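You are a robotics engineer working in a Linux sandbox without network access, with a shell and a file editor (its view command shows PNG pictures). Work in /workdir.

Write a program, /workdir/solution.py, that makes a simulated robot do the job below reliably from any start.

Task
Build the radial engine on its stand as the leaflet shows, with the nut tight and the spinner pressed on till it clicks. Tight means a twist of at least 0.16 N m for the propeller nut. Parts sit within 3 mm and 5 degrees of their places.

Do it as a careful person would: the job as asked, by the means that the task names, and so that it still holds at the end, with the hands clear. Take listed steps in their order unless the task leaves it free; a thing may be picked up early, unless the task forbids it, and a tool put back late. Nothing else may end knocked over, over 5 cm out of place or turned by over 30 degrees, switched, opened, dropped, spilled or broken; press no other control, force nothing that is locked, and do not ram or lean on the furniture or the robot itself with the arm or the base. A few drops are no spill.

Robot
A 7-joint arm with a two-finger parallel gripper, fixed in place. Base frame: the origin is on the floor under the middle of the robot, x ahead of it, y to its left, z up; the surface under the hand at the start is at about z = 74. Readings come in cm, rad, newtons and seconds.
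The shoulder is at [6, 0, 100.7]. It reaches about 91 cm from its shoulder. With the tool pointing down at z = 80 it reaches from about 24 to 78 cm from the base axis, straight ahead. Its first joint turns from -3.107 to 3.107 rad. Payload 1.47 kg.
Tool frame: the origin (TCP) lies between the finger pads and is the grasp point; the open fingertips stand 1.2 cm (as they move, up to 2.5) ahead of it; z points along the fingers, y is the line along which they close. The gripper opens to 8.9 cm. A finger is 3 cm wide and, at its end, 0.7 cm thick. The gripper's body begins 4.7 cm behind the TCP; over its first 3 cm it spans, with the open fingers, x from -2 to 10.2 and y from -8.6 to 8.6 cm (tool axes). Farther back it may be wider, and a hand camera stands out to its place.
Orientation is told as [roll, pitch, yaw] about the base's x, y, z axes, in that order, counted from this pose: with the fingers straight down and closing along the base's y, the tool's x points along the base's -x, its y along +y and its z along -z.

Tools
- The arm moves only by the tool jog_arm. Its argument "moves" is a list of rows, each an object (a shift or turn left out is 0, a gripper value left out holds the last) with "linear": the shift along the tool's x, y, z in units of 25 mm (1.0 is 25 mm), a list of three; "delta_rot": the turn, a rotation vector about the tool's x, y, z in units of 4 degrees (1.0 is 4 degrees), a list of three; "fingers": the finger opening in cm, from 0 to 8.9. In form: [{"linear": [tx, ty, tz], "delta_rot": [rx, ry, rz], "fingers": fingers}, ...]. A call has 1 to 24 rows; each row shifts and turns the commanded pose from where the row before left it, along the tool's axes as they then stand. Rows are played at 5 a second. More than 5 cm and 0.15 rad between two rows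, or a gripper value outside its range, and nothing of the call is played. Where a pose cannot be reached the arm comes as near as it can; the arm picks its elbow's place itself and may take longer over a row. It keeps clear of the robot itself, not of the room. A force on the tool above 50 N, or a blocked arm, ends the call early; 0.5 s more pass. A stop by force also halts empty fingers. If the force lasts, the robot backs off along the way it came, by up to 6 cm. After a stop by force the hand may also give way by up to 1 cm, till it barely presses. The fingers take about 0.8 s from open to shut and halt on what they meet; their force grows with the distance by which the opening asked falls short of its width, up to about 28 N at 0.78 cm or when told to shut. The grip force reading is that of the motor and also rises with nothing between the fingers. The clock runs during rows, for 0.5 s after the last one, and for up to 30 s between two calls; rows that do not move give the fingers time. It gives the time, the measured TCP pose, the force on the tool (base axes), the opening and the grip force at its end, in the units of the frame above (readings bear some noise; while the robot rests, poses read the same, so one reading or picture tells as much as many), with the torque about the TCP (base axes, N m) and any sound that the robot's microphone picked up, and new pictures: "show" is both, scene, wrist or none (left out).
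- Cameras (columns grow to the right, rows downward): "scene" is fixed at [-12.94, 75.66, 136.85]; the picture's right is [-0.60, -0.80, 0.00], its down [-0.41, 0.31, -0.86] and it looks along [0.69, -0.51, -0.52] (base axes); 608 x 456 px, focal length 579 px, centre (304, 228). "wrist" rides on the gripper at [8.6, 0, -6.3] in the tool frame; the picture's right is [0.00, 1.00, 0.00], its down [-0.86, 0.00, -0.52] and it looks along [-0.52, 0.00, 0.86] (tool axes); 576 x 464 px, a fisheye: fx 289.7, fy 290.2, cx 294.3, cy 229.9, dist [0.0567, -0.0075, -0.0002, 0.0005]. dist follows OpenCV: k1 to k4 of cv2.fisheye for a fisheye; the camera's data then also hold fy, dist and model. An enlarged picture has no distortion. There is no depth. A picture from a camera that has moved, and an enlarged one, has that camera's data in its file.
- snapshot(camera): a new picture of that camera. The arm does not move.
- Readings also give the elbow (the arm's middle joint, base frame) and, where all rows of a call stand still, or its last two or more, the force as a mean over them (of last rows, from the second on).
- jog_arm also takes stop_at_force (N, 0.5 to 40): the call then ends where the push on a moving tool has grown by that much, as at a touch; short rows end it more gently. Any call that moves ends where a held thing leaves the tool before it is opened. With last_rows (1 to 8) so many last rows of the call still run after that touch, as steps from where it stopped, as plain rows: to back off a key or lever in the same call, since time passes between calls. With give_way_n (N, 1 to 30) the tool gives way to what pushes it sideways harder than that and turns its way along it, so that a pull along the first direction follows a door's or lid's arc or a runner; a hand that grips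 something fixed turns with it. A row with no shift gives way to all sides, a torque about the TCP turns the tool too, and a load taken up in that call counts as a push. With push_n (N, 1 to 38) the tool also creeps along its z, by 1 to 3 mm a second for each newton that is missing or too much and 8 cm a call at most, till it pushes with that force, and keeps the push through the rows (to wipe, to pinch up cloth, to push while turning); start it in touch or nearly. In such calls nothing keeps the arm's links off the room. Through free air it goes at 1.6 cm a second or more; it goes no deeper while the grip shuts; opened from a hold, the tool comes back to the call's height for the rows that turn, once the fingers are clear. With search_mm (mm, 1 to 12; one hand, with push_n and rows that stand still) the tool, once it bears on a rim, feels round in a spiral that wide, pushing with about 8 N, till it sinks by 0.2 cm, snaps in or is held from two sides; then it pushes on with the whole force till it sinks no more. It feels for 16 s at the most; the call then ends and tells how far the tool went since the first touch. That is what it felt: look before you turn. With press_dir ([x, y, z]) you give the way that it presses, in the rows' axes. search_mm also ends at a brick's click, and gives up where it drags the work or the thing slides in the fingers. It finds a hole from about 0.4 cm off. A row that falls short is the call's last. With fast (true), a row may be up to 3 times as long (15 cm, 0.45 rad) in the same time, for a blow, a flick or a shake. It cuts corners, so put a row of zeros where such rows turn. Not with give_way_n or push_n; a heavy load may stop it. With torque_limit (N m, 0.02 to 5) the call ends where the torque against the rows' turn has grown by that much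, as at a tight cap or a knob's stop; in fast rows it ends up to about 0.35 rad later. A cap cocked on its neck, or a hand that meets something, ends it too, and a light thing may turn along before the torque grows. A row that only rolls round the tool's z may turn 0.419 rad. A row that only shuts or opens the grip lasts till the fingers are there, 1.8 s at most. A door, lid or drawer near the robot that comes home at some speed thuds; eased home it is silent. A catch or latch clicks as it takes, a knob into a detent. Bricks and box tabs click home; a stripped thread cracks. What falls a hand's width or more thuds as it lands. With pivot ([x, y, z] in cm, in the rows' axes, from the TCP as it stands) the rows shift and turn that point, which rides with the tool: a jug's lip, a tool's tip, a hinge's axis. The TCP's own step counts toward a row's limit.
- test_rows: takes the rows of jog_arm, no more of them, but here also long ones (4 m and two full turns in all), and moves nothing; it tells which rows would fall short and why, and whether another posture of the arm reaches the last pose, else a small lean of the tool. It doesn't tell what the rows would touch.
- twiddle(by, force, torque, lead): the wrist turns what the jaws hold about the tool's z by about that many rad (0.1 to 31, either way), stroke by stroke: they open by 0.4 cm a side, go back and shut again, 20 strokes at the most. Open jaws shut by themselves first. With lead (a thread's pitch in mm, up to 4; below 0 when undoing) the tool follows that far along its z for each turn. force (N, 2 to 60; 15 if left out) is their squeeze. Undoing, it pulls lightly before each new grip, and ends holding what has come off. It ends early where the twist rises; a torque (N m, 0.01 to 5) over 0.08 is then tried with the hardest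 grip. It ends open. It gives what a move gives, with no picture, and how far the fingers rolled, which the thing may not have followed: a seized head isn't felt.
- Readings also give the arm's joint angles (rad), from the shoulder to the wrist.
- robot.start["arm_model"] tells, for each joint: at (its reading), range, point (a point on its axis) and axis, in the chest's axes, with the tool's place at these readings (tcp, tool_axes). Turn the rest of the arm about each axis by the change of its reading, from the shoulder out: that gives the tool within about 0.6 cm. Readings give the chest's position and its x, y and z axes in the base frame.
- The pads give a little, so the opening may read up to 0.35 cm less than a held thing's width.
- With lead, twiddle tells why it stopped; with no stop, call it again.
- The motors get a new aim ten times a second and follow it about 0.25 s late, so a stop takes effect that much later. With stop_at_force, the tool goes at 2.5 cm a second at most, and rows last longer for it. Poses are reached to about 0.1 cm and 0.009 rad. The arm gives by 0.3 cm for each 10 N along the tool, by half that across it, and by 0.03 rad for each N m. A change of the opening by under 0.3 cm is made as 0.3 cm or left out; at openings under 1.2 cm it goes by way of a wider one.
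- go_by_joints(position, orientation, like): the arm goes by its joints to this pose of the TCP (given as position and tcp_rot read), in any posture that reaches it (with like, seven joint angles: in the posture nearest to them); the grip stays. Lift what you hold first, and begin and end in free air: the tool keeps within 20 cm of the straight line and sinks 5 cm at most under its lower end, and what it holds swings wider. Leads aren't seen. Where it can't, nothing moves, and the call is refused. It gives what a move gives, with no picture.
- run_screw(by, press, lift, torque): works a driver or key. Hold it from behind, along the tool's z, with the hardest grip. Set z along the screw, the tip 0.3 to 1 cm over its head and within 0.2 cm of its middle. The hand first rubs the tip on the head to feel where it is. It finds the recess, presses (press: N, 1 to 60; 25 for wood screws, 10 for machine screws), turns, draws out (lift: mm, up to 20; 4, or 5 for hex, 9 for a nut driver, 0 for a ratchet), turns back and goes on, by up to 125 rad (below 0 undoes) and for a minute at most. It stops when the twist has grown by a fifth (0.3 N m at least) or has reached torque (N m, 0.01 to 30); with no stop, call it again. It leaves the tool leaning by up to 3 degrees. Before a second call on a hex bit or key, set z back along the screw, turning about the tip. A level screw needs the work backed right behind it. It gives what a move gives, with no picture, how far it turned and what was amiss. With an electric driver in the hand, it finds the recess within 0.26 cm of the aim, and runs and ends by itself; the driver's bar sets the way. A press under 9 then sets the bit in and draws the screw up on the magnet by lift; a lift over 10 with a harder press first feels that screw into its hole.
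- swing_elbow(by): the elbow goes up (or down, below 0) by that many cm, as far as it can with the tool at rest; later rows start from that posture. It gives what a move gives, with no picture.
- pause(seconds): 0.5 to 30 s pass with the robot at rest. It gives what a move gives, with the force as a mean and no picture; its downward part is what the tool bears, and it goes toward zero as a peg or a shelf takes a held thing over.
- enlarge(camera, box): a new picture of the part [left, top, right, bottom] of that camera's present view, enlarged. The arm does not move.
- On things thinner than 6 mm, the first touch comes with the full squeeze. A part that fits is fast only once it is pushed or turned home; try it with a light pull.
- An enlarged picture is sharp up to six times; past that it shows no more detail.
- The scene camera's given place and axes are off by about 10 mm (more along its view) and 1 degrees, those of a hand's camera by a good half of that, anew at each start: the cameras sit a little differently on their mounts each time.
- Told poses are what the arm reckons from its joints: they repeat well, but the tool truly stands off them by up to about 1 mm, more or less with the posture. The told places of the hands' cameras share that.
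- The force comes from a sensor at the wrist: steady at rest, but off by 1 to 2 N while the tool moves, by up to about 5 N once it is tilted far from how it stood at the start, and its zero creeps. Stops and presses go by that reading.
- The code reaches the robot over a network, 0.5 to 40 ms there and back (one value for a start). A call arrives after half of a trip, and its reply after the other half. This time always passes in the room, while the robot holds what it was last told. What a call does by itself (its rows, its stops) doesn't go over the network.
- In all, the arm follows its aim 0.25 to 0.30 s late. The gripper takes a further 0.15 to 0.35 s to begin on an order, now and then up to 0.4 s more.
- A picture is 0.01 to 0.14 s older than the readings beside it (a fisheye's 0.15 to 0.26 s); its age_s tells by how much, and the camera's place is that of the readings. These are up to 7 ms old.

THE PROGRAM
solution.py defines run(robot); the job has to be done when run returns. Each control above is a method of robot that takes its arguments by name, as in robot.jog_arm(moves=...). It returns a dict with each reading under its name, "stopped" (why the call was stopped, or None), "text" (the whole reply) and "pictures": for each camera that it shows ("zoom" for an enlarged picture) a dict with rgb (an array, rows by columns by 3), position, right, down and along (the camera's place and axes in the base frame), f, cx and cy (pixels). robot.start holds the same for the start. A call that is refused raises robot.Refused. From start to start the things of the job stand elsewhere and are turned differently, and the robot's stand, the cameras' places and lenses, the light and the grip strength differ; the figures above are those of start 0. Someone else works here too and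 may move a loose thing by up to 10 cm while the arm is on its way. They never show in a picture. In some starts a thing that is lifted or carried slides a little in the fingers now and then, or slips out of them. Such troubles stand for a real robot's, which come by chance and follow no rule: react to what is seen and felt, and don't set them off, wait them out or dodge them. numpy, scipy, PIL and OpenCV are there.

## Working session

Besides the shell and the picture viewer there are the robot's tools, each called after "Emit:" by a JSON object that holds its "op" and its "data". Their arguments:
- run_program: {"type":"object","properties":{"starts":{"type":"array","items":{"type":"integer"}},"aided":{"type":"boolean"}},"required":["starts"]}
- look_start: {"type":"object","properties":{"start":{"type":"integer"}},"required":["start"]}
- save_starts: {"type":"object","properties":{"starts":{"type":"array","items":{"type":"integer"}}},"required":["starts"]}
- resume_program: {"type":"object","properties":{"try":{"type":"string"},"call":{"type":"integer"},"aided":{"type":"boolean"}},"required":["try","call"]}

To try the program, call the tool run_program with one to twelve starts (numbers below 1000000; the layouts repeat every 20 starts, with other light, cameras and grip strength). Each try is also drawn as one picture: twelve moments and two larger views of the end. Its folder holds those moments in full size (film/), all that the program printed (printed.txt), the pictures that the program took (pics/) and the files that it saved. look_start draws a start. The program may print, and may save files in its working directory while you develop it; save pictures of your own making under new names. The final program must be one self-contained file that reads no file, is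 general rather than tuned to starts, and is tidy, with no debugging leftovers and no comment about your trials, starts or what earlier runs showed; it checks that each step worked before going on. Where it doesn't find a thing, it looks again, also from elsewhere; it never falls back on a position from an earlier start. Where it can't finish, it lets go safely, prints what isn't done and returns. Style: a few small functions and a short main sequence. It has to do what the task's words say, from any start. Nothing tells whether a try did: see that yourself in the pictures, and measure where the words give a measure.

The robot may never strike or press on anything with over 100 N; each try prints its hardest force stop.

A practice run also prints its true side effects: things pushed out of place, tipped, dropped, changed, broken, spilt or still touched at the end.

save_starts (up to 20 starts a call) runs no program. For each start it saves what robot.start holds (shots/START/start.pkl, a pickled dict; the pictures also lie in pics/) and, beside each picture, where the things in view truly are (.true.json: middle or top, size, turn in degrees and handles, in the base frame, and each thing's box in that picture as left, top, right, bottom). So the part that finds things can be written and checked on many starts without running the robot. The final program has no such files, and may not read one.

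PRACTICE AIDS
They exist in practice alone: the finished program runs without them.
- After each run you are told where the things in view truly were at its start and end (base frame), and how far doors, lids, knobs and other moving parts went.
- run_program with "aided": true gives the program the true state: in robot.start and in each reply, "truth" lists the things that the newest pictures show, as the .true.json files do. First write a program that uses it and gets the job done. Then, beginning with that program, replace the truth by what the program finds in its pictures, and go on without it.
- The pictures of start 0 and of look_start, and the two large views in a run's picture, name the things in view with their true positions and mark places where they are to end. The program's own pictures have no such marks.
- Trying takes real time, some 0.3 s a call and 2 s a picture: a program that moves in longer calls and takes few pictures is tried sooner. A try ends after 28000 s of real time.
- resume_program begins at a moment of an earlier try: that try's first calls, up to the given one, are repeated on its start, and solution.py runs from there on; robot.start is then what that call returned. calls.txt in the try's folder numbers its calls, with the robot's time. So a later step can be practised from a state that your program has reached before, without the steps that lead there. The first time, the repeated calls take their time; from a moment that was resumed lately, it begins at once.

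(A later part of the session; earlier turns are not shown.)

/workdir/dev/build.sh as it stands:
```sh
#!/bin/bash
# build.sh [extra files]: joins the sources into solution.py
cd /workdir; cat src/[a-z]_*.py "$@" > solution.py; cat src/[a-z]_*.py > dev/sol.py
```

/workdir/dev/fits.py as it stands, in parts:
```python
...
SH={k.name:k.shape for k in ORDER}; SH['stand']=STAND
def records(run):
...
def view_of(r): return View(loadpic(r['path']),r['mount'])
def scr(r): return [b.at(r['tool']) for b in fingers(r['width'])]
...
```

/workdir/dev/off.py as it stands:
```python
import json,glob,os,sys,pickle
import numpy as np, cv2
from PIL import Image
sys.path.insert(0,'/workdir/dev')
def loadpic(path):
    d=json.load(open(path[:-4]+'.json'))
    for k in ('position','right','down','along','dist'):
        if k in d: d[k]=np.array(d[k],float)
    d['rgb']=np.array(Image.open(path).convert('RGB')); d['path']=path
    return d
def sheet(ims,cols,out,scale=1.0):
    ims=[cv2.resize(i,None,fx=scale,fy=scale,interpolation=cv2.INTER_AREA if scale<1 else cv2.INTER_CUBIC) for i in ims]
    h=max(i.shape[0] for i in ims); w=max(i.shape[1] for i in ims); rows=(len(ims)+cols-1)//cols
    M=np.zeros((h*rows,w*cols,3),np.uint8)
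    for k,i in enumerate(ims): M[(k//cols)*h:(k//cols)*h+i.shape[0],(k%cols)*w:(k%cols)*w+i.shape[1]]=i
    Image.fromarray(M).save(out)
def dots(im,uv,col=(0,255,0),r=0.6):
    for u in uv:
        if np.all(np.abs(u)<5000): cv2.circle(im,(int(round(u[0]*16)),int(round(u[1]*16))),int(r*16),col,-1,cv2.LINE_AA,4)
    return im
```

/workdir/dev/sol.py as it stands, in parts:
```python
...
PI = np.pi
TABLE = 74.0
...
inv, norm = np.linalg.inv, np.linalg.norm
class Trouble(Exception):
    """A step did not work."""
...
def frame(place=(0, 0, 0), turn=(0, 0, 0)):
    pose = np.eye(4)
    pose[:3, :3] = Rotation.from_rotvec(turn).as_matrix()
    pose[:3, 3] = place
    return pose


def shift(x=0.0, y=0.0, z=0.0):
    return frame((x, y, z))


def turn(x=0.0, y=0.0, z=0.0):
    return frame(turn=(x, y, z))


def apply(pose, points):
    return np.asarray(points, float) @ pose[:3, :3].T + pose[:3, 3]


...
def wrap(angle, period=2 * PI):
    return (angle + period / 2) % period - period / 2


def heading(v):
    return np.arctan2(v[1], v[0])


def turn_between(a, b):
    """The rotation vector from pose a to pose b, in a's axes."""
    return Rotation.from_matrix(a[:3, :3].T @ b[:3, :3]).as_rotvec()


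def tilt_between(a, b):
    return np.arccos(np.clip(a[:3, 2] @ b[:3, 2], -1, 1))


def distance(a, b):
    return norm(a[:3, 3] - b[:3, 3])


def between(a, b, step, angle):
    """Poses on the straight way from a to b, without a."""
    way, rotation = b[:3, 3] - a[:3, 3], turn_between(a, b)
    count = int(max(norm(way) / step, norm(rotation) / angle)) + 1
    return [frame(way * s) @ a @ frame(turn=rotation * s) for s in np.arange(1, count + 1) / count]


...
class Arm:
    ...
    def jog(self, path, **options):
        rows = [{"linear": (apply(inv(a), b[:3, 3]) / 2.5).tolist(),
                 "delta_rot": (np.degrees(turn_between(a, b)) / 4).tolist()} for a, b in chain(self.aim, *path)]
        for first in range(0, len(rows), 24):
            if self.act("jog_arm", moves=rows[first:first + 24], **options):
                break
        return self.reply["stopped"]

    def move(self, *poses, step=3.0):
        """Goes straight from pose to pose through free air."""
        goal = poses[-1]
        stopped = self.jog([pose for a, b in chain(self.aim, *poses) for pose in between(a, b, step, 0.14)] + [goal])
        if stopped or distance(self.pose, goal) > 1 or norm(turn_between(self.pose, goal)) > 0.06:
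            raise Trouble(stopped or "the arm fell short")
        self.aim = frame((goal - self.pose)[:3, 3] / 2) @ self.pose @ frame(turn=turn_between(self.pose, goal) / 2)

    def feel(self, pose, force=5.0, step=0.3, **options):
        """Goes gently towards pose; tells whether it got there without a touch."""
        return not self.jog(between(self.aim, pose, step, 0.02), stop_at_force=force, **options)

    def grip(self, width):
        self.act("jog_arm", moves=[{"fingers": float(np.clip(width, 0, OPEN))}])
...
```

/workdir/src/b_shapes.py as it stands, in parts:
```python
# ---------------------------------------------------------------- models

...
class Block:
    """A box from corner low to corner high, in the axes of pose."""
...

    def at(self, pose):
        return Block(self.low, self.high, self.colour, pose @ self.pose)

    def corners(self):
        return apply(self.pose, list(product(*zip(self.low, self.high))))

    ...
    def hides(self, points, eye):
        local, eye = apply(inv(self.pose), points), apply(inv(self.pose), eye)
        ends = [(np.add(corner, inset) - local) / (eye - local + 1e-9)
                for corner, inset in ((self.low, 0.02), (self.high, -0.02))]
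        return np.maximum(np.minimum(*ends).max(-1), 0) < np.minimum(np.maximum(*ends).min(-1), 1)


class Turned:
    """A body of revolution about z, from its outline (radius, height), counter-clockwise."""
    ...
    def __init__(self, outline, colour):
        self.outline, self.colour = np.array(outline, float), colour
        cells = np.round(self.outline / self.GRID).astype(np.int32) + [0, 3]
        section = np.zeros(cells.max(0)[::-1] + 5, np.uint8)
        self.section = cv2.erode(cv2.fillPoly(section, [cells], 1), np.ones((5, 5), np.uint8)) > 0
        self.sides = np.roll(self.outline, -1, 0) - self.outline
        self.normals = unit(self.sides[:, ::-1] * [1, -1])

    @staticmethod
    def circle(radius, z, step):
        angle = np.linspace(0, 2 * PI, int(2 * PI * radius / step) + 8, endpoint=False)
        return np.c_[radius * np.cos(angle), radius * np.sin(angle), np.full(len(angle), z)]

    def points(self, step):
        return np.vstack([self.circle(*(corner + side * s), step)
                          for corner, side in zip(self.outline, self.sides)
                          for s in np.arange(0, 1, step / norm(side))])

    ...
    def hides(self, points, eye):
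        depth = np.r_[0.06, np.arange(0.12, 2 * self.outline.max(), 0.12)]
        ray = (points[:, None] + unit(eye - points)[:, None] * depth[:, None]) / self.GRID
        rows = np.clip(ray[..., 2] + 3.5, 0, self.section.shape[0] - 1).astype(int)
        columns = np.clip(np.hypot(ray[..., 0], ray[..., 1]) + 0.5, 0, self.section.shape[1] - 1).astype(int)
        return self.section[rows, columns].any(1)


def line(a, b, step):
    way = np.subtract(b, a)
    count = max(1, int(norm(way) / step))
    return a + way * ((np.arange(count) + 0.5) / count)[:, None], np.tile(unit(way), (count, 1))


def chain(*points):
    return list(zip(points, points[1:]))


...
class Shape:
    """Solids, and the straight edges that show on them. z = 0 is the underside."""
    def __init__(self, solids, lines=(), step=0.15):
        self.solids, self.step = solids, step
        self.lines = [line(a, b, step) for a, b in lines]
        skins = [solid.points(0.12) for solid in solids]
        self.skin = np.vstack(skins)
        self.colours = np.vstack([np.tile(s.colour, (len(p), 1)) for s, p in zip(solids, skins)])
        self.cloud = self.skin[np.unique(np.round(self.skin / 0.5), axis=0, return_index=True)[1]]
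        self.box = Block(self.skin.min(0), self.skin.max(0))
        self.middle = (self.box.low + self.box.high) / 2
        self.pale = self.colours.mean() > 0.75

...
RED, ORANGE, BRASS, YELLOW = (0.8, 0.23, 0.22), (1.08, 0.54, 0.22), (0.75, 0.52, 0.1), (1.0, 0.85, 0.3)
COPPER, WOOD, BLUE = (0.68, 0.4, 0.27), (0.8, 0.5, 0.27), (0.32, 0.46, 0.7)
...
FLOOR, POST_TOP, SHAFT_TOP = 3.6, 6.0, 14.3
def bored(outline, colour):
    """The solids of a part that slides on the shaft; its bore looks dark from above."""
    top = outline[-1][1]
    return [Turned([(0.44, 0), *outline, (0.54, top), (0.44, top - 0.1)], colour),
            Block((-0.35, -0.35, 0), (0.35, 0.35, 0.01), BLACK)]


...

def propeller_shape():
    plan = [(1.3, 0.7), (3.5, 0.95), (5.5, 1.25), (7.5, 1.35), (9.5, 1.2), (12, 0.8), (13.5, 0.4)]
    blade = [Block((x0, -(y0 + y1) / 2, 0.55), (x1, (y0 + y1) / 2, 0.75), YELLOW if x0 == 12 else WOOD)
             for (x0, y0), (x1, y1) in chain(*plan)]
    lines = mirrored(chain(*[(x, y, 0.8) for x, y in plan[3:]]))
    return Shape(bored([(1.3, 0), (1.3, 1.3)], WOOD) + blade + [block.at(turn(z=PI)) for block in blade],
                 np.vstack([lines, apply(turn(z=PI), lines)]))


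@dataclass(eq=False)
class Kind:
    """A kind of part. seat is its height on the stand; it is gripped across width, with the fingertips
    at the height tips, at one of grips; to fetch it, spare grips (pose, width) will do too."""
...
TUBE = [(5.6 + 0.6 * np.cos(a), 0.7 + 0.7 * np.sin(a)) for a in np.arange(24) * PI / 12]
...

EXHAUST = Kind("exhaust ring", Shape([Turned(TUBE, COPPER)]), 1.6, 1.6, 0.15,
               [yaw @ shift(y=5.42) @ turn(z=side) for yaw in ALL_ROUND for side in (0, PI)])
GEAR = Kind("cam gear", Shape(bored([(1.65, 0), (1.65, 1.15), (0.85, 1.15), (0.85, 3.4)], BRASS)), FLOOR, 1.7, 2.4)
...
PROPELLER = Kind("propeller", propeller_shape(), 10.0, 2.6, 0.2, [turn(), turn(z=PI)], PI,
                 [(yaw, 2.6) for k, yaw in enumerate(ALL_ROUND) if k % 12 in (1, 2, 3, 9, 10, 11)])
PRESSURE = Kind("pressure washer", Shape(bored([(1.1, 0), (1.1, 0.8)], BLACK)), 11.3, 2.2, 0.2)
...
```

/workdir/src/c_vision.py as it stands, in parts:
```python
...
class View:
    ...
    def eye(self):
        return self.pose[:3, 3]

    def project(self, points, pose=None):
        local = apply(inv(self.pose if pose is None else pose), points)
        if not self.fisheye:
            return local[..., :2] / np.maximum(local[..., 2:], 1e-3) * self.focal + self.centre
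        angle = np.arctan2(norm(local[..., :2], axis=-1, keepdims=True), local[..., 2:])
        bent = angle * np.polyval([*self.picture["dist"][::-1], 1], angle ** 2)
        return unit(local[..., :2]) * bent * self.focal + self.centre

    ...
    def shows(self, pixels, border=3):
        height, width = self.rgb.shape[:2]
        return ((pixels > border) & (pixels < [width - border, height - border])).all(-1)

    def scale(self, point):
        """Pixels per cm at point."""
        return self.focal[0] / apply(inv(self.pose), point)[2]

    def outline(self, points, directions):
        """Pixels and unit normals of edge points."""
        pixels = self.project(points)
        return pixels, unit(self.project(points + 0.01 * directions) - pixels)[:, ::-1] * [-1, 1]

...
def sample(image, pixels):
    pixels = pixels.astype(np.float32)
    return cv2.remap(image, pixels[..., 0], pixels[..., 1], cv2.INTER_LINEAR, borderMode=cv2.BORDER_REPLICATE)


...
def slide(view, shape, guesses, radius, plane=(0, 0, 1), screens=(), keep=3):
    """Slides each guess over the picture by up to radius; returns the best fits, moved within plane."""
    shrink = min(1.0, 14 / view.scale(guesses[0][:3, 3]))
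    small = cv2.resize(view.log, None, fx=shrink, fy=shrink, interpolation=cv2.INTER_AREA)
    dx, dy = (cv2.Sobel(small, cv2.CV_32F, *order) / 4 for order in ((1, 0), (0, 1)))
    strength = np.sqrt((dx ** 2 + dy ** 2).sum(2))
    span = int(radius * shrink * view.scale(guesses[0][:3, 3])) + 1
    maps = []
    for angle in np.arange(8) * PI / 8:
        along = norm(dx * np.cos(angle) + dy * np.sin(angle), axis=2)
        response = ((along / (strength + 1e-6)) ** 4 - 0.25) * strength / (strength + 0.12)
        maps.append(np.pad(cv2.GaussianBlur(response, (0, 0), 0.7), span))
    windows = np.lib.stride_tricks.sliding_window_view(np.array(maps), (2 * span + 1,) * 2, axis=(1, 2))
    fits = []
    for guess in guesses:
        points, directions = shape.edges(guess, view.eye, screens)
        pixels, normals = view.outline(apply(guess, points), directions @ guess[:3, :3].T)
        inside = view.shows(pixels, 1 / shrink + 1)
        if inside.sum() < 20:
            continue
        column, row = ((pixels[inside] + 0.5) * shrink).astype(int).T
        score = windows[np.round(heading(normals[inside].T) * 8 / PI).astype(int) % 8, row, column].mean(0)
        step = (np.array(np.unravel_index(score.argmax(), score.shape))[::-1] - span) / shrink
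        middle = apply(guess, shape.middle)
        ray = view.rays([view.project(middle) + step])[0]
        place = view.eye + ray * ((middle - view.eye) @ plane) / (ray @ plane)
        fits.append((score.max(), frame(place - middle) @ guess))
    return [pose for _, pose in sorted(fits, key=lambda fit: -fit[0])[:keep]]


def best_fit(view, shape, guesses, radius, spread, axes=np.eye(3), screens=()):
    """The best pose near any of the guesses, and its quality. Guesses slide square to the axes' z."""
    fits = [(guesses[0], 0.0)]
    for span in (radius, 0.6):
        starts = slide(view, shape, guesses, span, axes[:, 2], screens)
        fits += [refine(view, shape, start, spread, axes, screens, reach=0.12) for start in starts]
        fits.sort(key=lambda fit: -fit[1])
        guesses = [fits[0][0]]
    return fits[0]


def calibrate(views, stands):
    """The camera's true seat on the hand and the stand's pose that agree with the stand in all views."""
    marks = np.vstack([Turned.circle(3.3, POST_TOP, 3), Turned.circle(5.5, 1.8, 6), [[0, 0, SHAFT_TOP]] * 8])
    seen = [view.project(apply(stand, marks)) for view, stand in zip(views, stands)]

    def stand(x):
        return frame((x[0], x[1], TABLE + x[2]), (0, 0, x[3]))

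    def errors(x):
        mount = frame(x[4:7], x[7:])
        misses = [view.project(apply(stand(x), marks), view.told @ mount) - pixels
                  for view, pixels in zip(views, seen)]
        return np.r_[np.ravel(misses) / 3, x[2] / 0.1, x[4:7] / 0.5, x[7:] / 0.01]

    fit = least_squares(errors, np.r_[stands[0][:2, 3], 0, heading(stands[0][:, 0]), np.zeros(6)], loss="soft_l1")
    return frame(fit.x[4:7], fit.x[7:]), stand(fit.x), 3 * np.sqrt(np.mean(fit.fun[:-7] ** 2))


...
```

View /workdir/v/a.png

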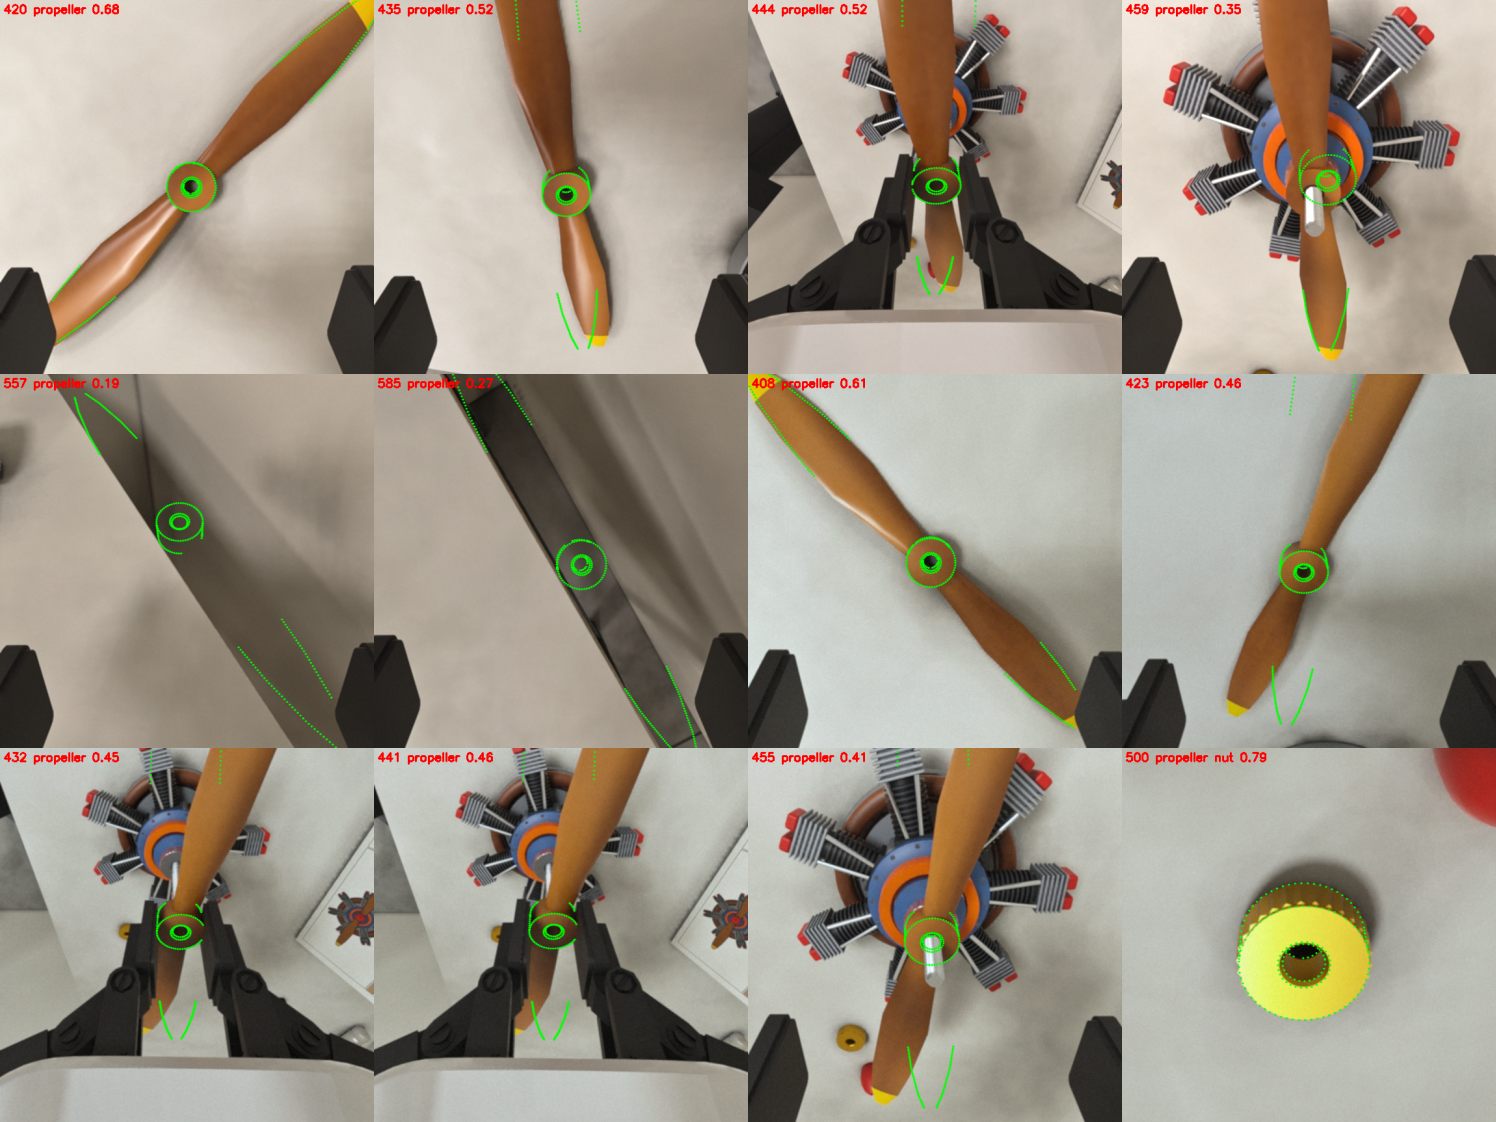

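```bash
cd /workdir/dev && cat > t8.py <<'E'
from fits import *
R=[]
for d in sorted(glob.glob('/workdir/runs/021*'))+sorted(glob.glob('/workdir/runs/019*')):
    for r in records(os.path.basename(d)):
        if r['name']=='propeller' and r['q']>0.44:
            t=[t for t in r['truth'] if 'blade' in t['name']]
            if t and t[0]['tilt']<2:
                P=r['pose'].copy(); e=wrap(heading(P[:,0])-np.radians(t[0]['yaw']),PI)
                r['P']=P@turn(z=-e) if abs(e)>0.02 else P; r['v']=view_of(r); R.append(r)
print(len(R))
for x in (1.8,2.5,3.5,4.5,5.5,6.5,7.5,8.5,9.5,10.5,11.5,12.5,13.2):
    out=[]
    for side in (1,-1):
        Y,Z=np.meshgrid(side*np.arange(0.3,1.7,0.03),np.arange(0.0,1.35,0.05),indexing='ij'); S=np.zeros(Y.size); N=0
        for r in R:
            for half in (0,PI):
                pose=r['P']@turn(z=half); pts=apply(pose,np.c_[np.full(Y.size,x),Y.ravel(),Z.ravel()]); v=r['v']
                px,n=v.outline(pts,np.tile(pose[:3,0],(len(pts),1)))
                if not v.shows(px).all() or any(s.hides(pts,v.eye).any() for s in scr(r)): continue
                g=norm(sample(v.log,(px+n)[None])-sample(v.log,(px-n)[None]),axis=2)[0]
                S+=g/(g+0.3); N+=1
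        k=S.argmax(); out.append((round(Y.ravel()[k],2),round(Z.ravel()[k],2),round(S[k]/N,2),N))
    print(x,np.array(out).ravel())
E
python t8.py
```

```text
20
1.8 [ 0.84  0.8   0.56 37.   -0.84  0.3   0.62 31.  ]
2.5 [ 0.9   0.95  0.58 37.   -0.93  0.15  0.62 34.  ]
3.5 [ 1.02  1.1   0.53 38.   -1.02  0.15  0.62 35.  ]
4.5 [ 1.14  1.15  0.54 39.   -1.17  0.25  0.64 36.  ]
5.5 [ 1.26  1.15  0.53 39.   -1.29  0.2   0.63 36.  ]
6.5 [ 1.32  1.1   0.52 39.   -1.38  0.1   0.57 37.  ]
7.5 [ 1.26  1.05  0.48 39.   -1.35  0.2   0.58 37.  ]
8.5 [ 1.23  0.95  0.47 33.   -1.29  0.25  0.57 32.  ]
9.5 [ 1.2   0.85  0.48 25.   -1.26  0.25  0.58 24.  ]
10.5 [ 1.11  0.85  0.5  19.   -1.2   0.25  0.57 22.  ]
11.5 [ 0.93  0.9   0.52 14.   -0.99  0.65  0.58 14.  ]
12.5 [ 0.69  0.8   0.55 12.   -0.69  0.65  0.62 11.  ]
13.2 [ 0.48  0.65  0.54 12.   -0.54  0.45  0.59 11.  ]
```

```bash
cd /workdir && cp -r src /tmp/src_021 && python - <<'E'
def sub(p, old, new):
    s=open(p).read(); assert s.count(old)==1,(p,old,s.count(old)); open(p,'w').write(s.replace(old,new))
def cut(p, a, b, new):
    s=open(p).read(); i=s.index(a); j=s.index(b,i) if b else len(s); open(p,'w').write(s[:i]+new+s[j:])
B,C,D,P,J=('src/'+n+'.py' for n in ('b_shapes','c_vision','d_arm','e_plan','f_job'))
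cut(B,"def propeller_shape","@dataclass(eq=False)",'''def propeller_shape():
    """Lies along x. A blade is told by its half width and its twist along the way."""
    plan = [(1.5, 0.8, 0.2), (3.5, 1.02, 0.47), (6.3, 1.35, 0.47), (10.5, 1.13, 0.26), (12, 0.83, 0.16),
            (13.5, 0.45, 0.08)]
    blade = [Block((x0, -0.9 * min(y0, y1), 0.55), (x1, 0.9 * min(y0, y1), 0.75), YELLOW if x0 == 12 else WOOD)
             for (x0, y0, _), (x1, y1, _) in chain(*plan)]
    lines = [edge for side in (1, -1) for edge in chain(*[(x, side * y, 0.65 + side * z) for x, y, z in plan])]
    return Shape(bored([(1.3, 0), (1.3, 1.3)], WOOD) + blade + [block.at(turn(z=PI)) for block in blade],
                 np.vstack([lines, apply(turn(z=PI), lines)]))


''')
sub(B,'''    @staticmethod
    def circle''','''    def at(self, pose):
        return Turned(self.outline + [0, pose[2, 3]], self.colour)

    @staticmethod
    def circle''')
sub(B,'''        self.solids, self.step = solids, step
        self.lines = [line(a, b, step) for a, b in lines]
''','''        self.solids, self.ends, self.step = solids, np.reshape(lines, (-1, 2, 3)), step
        self.lines = [line(a, b, step) for a, b in lines]
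''')
sub(B,"if k % 12 in (1, 2, 3, 9, 10, 11)])","if k % 12 in (1, 2, 10, 11)])")
sub(B,'''EXHAUST = Kind("exhaust ring", Shape([Turned(TUBE, COPPER)]), 1.6, 1.6, 0.15,
               [yaw @ shift(y=5.42)''','''EXHAUST = Kind("exhaust ring", Shape([Turned(TUBE, COPPER)]), 1.6, 1.6, 0.15,
               [yaw @ shift(y=5.45)''')

# slide: a radius for columns and rows
sub(C,'''    """Slides each guess over the picture by up to radius; returns the best fits, moved within plane."""''',
'''    """Slides each guess by up to radius (down and across the picture); returns the best fits, moved within plane."""''')
sub(C,"    span = int(radius * shrink * view.scale(guesses[0][:3, 3])) + 1\n","    span = (np.multiply(radius, (1, 1)) * shrink * view.scale(guesses[0][:3, 3])).astype(int) + 1\n")
sub(C,"(0, 0), 0.7), span))","(0, 0), 0.7), span[:, None]))")
sub(C,"(2 * span + 1,) * 2, axis=(1, 2))","2 * span + 1, axis=(1, 2))")
sub(C,"step = (np.array(np.unravel_index(score.argmax(), score.shape))[::-1] - span) / shrink","step = (np.unravel_index(score.argmax(), score.shape) - span)[::-1] / shrink")
sub(C,"for span in (radius, 0.6):","for span in (radius, np.minimum(radius, 0.6)):")
cut(C,"def calibrate","# ------------------------------------------------",'''def calibrate(views, stands, doubt):
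    """A correction (of about doubt cm) of the camera's seat, and the stand's pose, that agree with all views of it."""
    marks = np.vstack([Turned.circle(3.3, POST_TOP, 3), Turned.circle(5.5, 1.8, 6), [[0, 0, SHAFT_TOP]] * 8])
    seen = [view.project(apply(stand, marks)) for view, stand in zip(views, stands)]

    def stand(x):
        return frame((x[0], x[1], TABLE + x[2]), (0, 0, x[3]))

    def errors(x):
        misses = [view.project(apply(stand(x), marks), view.pose @ frame(x[4:7], x[7:])) - pixels
                  for view, pixels in zip(views, seen)]
        return np.r_[np.ravel(misses) / 3, x[2] / 0.1, x[4:7] / doubt, x[7:] * 50 / doubt]

    fit = least_squares(errors, np.r_[stands[0][:2, 3], 0, heading(stands[0][:, 0]), np.zeros(6)], loss="soft_l1")
    return frame(fit.x[4:7], fit.x[7:]), stand(fit.x), 3 * np.sqrt(np.mean(fit.fun[:-7] ** 2))


''')
cut(D,"    def move(self","    def feel",'''    def move(self, *poses, step=3.0):
        """Goes straight from pose to pose through free air."""
        goal = poses[-1]
        for way in (poses, [goal]):
            if self.jog([pose for a, b in chain(self.aim, *way) for pose in between(a, b, step, 0.14)] + [goal]):
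                raise Trouble(self.reply["stopped"])
            if distance(self.pose, goal) < 0.6 and norm(turn_between(self.pose, goal)) < 0.06:
                self.aim = frame((goal - self.pose)[:3, 3] / 2) @ self.pose
                self.aim = self.aim @ frame(turn=turn_between(self.pose, goal) / 2)
                return
        raise Trouble("the arm fell short")

''')
E
bash dev/build.sh; cd dev; cat > t9.py <<'E'
from fits import *
import time
for run in ['019_start1','019_start2']+[f'021_start{k}' for k in (3,5,6,7,8,9,10,11)]:
    for i,r in enumerate(records(run)):
        if r['name'] not in sys.argv[1:] or r['q']<0.3: continue
        held=len(r['guesses'])==25; sh=SH[r['name']]; G=r['guesses']; g=G[len(G)//2]; rad=r['radius']
        if held: rad=(1.2,0.25)
        elif r['name']=='propeller': G=[g@turn(z=y) for y in np.arange(-0.75,0.75,0.3/13.5)]
        t=time.time(); pose,q=best_fit(view_of(r),sh,G,rad,r['spread'],r['axes'],scr(r))
        T=[t for t in r['truth'] if r['name'] in t['name'] and 'nut' not in t['name']][0]
        print(run,r['pic'],'held' if held else '    ',f"{r['q']:.2f}->{q:.2f}",apply(pose,sh.middle)-T['centre'],'yaw',np.degrees(wrap(heading(pose[:,0])-np.radians(T['yaw']),PI)).round(1) if r['name']=='propeller' else '','tilt',np.degrees(tilt_between(pose,np.eye(4))).round(1),T['tilt'],f'{time.time()-t:.1f}s')
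E
python t9.py "exhaust ring" propeller
```

```text
019_start1 39      0.64->0.72 [-0.16  0.01  0.07] yaw  tilt 0.0 0 0.1s
019_start1 48 held 0.72->0.68 [-0.14  0.01  0.08] yaw  tilt 1.1 0 0.2s
019_start1 63      0.61->0.67 [-0.19  0.03  0.09] yaw  tilt 0.3 0 0.1s
019_start1 366      0.70->0.80 [-0.14 -0.01  0.04] yaw 0.4 tilt 0.0 0 0.5s
019_start1 375 held 0.80->0.85 [-0.07  0.01  0.02] yaw -0.3 tilt 0.6 0 0.3s
019_start1 391      0.64->0.77 [-0.08 -0.02  0.1 ] yaw 0.1 tilt 0.5 0 0.4s
019_start2 40      0.36->0.72 [-0.23  0.06  0.11] yaw  tilt 0.0 0 0.1s
019_start2 49 held 0.66->0.71 [-0.15  0.06  0.08] yaw  tilt 0.7 0 0.2s
019_start2 61      0.66->0.73 [-0.25  0.05  0.09] yaw  tilt 0.3 0 0.1s
019_start2 431      0.79->0.87 [-0.26  0.01  0.08] yaw 0.5 tilt 0.0 0 0.5s
019_start2 446      0.75->0.85 [-0.19  0.1   0.08] yaw 0.3 tilt 0.0 0 0.5s
019_start2 455 held 0.77->0.83 [-0.17  0.1   0.04] yaw -0.2 tilt 0.0 0 0.3s
019_start2 471      0.65->0.78 [-0.25  0.08  0.11] yaw 0.1 tilt 0.2 0 0.4s
021_start3 39      0.53->0.66 [ 0.05 -0.09  0.  ] yaw  tilt 0.0 0 0.1s
021_start3 48 held 0.72->0.65 [ 0.06 -0.11  0.16] yaw  tilt 0.9 0 0.2s
021_start3 61      0.64->0.73 [ 0.11 -0.11  0.1 ] yaw  tilt 0.1 0 0.1s
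021_start5 41      0.44->0.32 [ 0.55 -0.61 -0.  ] yaw  tilt 0.0 0 0.1s
021_start5 73      0.48->0.61 [0.07 0.06 0.  ] yaw  tilt 0.0 0 0.1s
021_start5 82 held 0.70->0.69 [-0.   -0.09  0.13] yaw  tilt 0.4 1 0.3s
021_start5 97      0.66->0.71 [0.01 0.01 0.1 ] yaw  tilt 0.1 0 0.1s
021_start6 39      0.46->0.62 [-0.    0.11  0.  ] yaw  tilt 0.0 0 0.1s
021_start6 48 held 0.41->0.46 [-0.    0.08 -0.75] yaw  tilt 6.7 6 0.2s
021_start6 63      0.44->0.37 [-1.67 -0.28 -2.17] yaw  tilt 2.7 24 0.1s
021_start7 39      0.55->0.69 [ 0.02 -0.06  0.  ] yaw  tilt 0.0 0 0.1s
021_start7 48 held 0.73->0.65 [ 0.11 -0.14  0.07] yaw  tilt 0.4 1 0.2s
021_start7 60      0.64->0.70 [ 0.1  -0.09  0.08] yaw  tilt 0.1 0 0.1s
021_start7 408      0.61->0.74 [ 0.14 -0.12  0.05] yaw -0.5 tilt 0.0 0 0.5s
021_start7 423      0.46->0.78 [ 0.13 -0.12  0.05] yaw -0.5 tilt 0.0 0 0.5s
021_start7 432 held 0.45->0.45 [-0.94  0.61  0.25] yaw 11.9 tilt 34.4 0 0.2s
021_start7 441 held 0.46->0.38 [-0.23  0.95 -0.16] yaw 13.9 tilt 34.9 1 0.2s
021_start7 455      0.41->0.72 [ 0.06 -0.08  0.06] yaw 0.0 tilt 1.4 0 0.4s
021_start8 39      0.41->0.63 [-0.11  0.04  0.  ] yaw  tilt 0.0 0 0.1s
021_start8 48 held 0.68->0.67 [0.   0.03 0.13] yaw  tilt 0.9 0 0.2s
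021_start8 60      0.69->0.70 [-0.05  0.03  0.12] yaw  tilt 0.1 0 0.1s
021_start8 420      0.68->0.81 [-0.03  0.05  0.05] yaw 0.1 tilt 0.0 0 0.5s
021_start8 435      0.52->0.79 [-0.04  0.02  0.05] yaw 0.5 tilt 0.0 0 0.5s
021_start8 444 held 0.52->0.39 [-0.23 -0.55  0.08] yaw -4.7 tilt 20.8 1 0.2s
021_start8 459      0.35->0.75 [-0.1   0.09  0.1 ] yaw -0.0 tilt 0.5 0 0.4s
021_start9 39      0.51->0.62 [-0.08  0.16  0.  ] yaw  tilt 0.0 0 0.1s
021_start9 48 held 0.71->0.62 [-0.09  0.05  0.08] yaw  tilt 0.4 1 0.2s
021_start9 63      0.63->0.71 [-0.15  0.09  0.11] yaw  tilt 0.2 0 0.1s
021_start9 395      0.59->0.71 [-0.09  0.08  0.05] yaw 0.4 tilt 0.0 0 0.5s
021_start9 429      0.43->0.41 [ 0.45 -0.4  -1.15] yaw 1.3 tilt 0.0 13 0.5s
021_start9 438 held 0.54->0.47 [ 1.03 -0.49 -0.94] yaw -5.1 tilt 35.1 38 0.2s
021_start10 36      0.54->0.65 [-0.13  0.14  0.  ] yaw  tilt 0.0 0 0.1s
021_start10 45 held 0.74->0.66 [-0.2   0.04  0.08] yaw  tilt 0.8 0 0.2s
021_start10 57      0.62->0.73 [-0.22  0.1   0.11] yaw  tilt 0.1 0 0.1s
021_start10 407      0.73->0.81 [-0.16  0.06  0.05] yaw 0.3 tilt 0.0 0 0.5s
021_start10 441      0.66->0.79 [-0.27  0.06  0.05] yaw -0.0 tilt 0.0 0 0.5s
021_start10 456      0.49->0.81 [-0.23  0.04  0.05] yaw 0.1 tilt 0.0 0 0.5s
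021_start10 465 held 0.52->0.51 [-0.53  0.46 -0.18] yaw 14.4 tilt 29.8 0 0.3s
021_start10 479      0.48->0.77 [-0.22  0.13  0.13] yaw 0.5 tilt 0.5 0 0.4s
021_start11 39      0.56->0.71 [0.06 0.06 0.  ] yaw  tilt 0.0 0 0.1s
021_start11 48 held 0.46->0.51 [ 0.06  0.23 -0.27] yaw  tilt 0.7 4 0.2s
021_start11 61      0.53->0.51 [ 0.3   0.25 -0.1 ] yaw  tilt 0.9 2 0.1s
```

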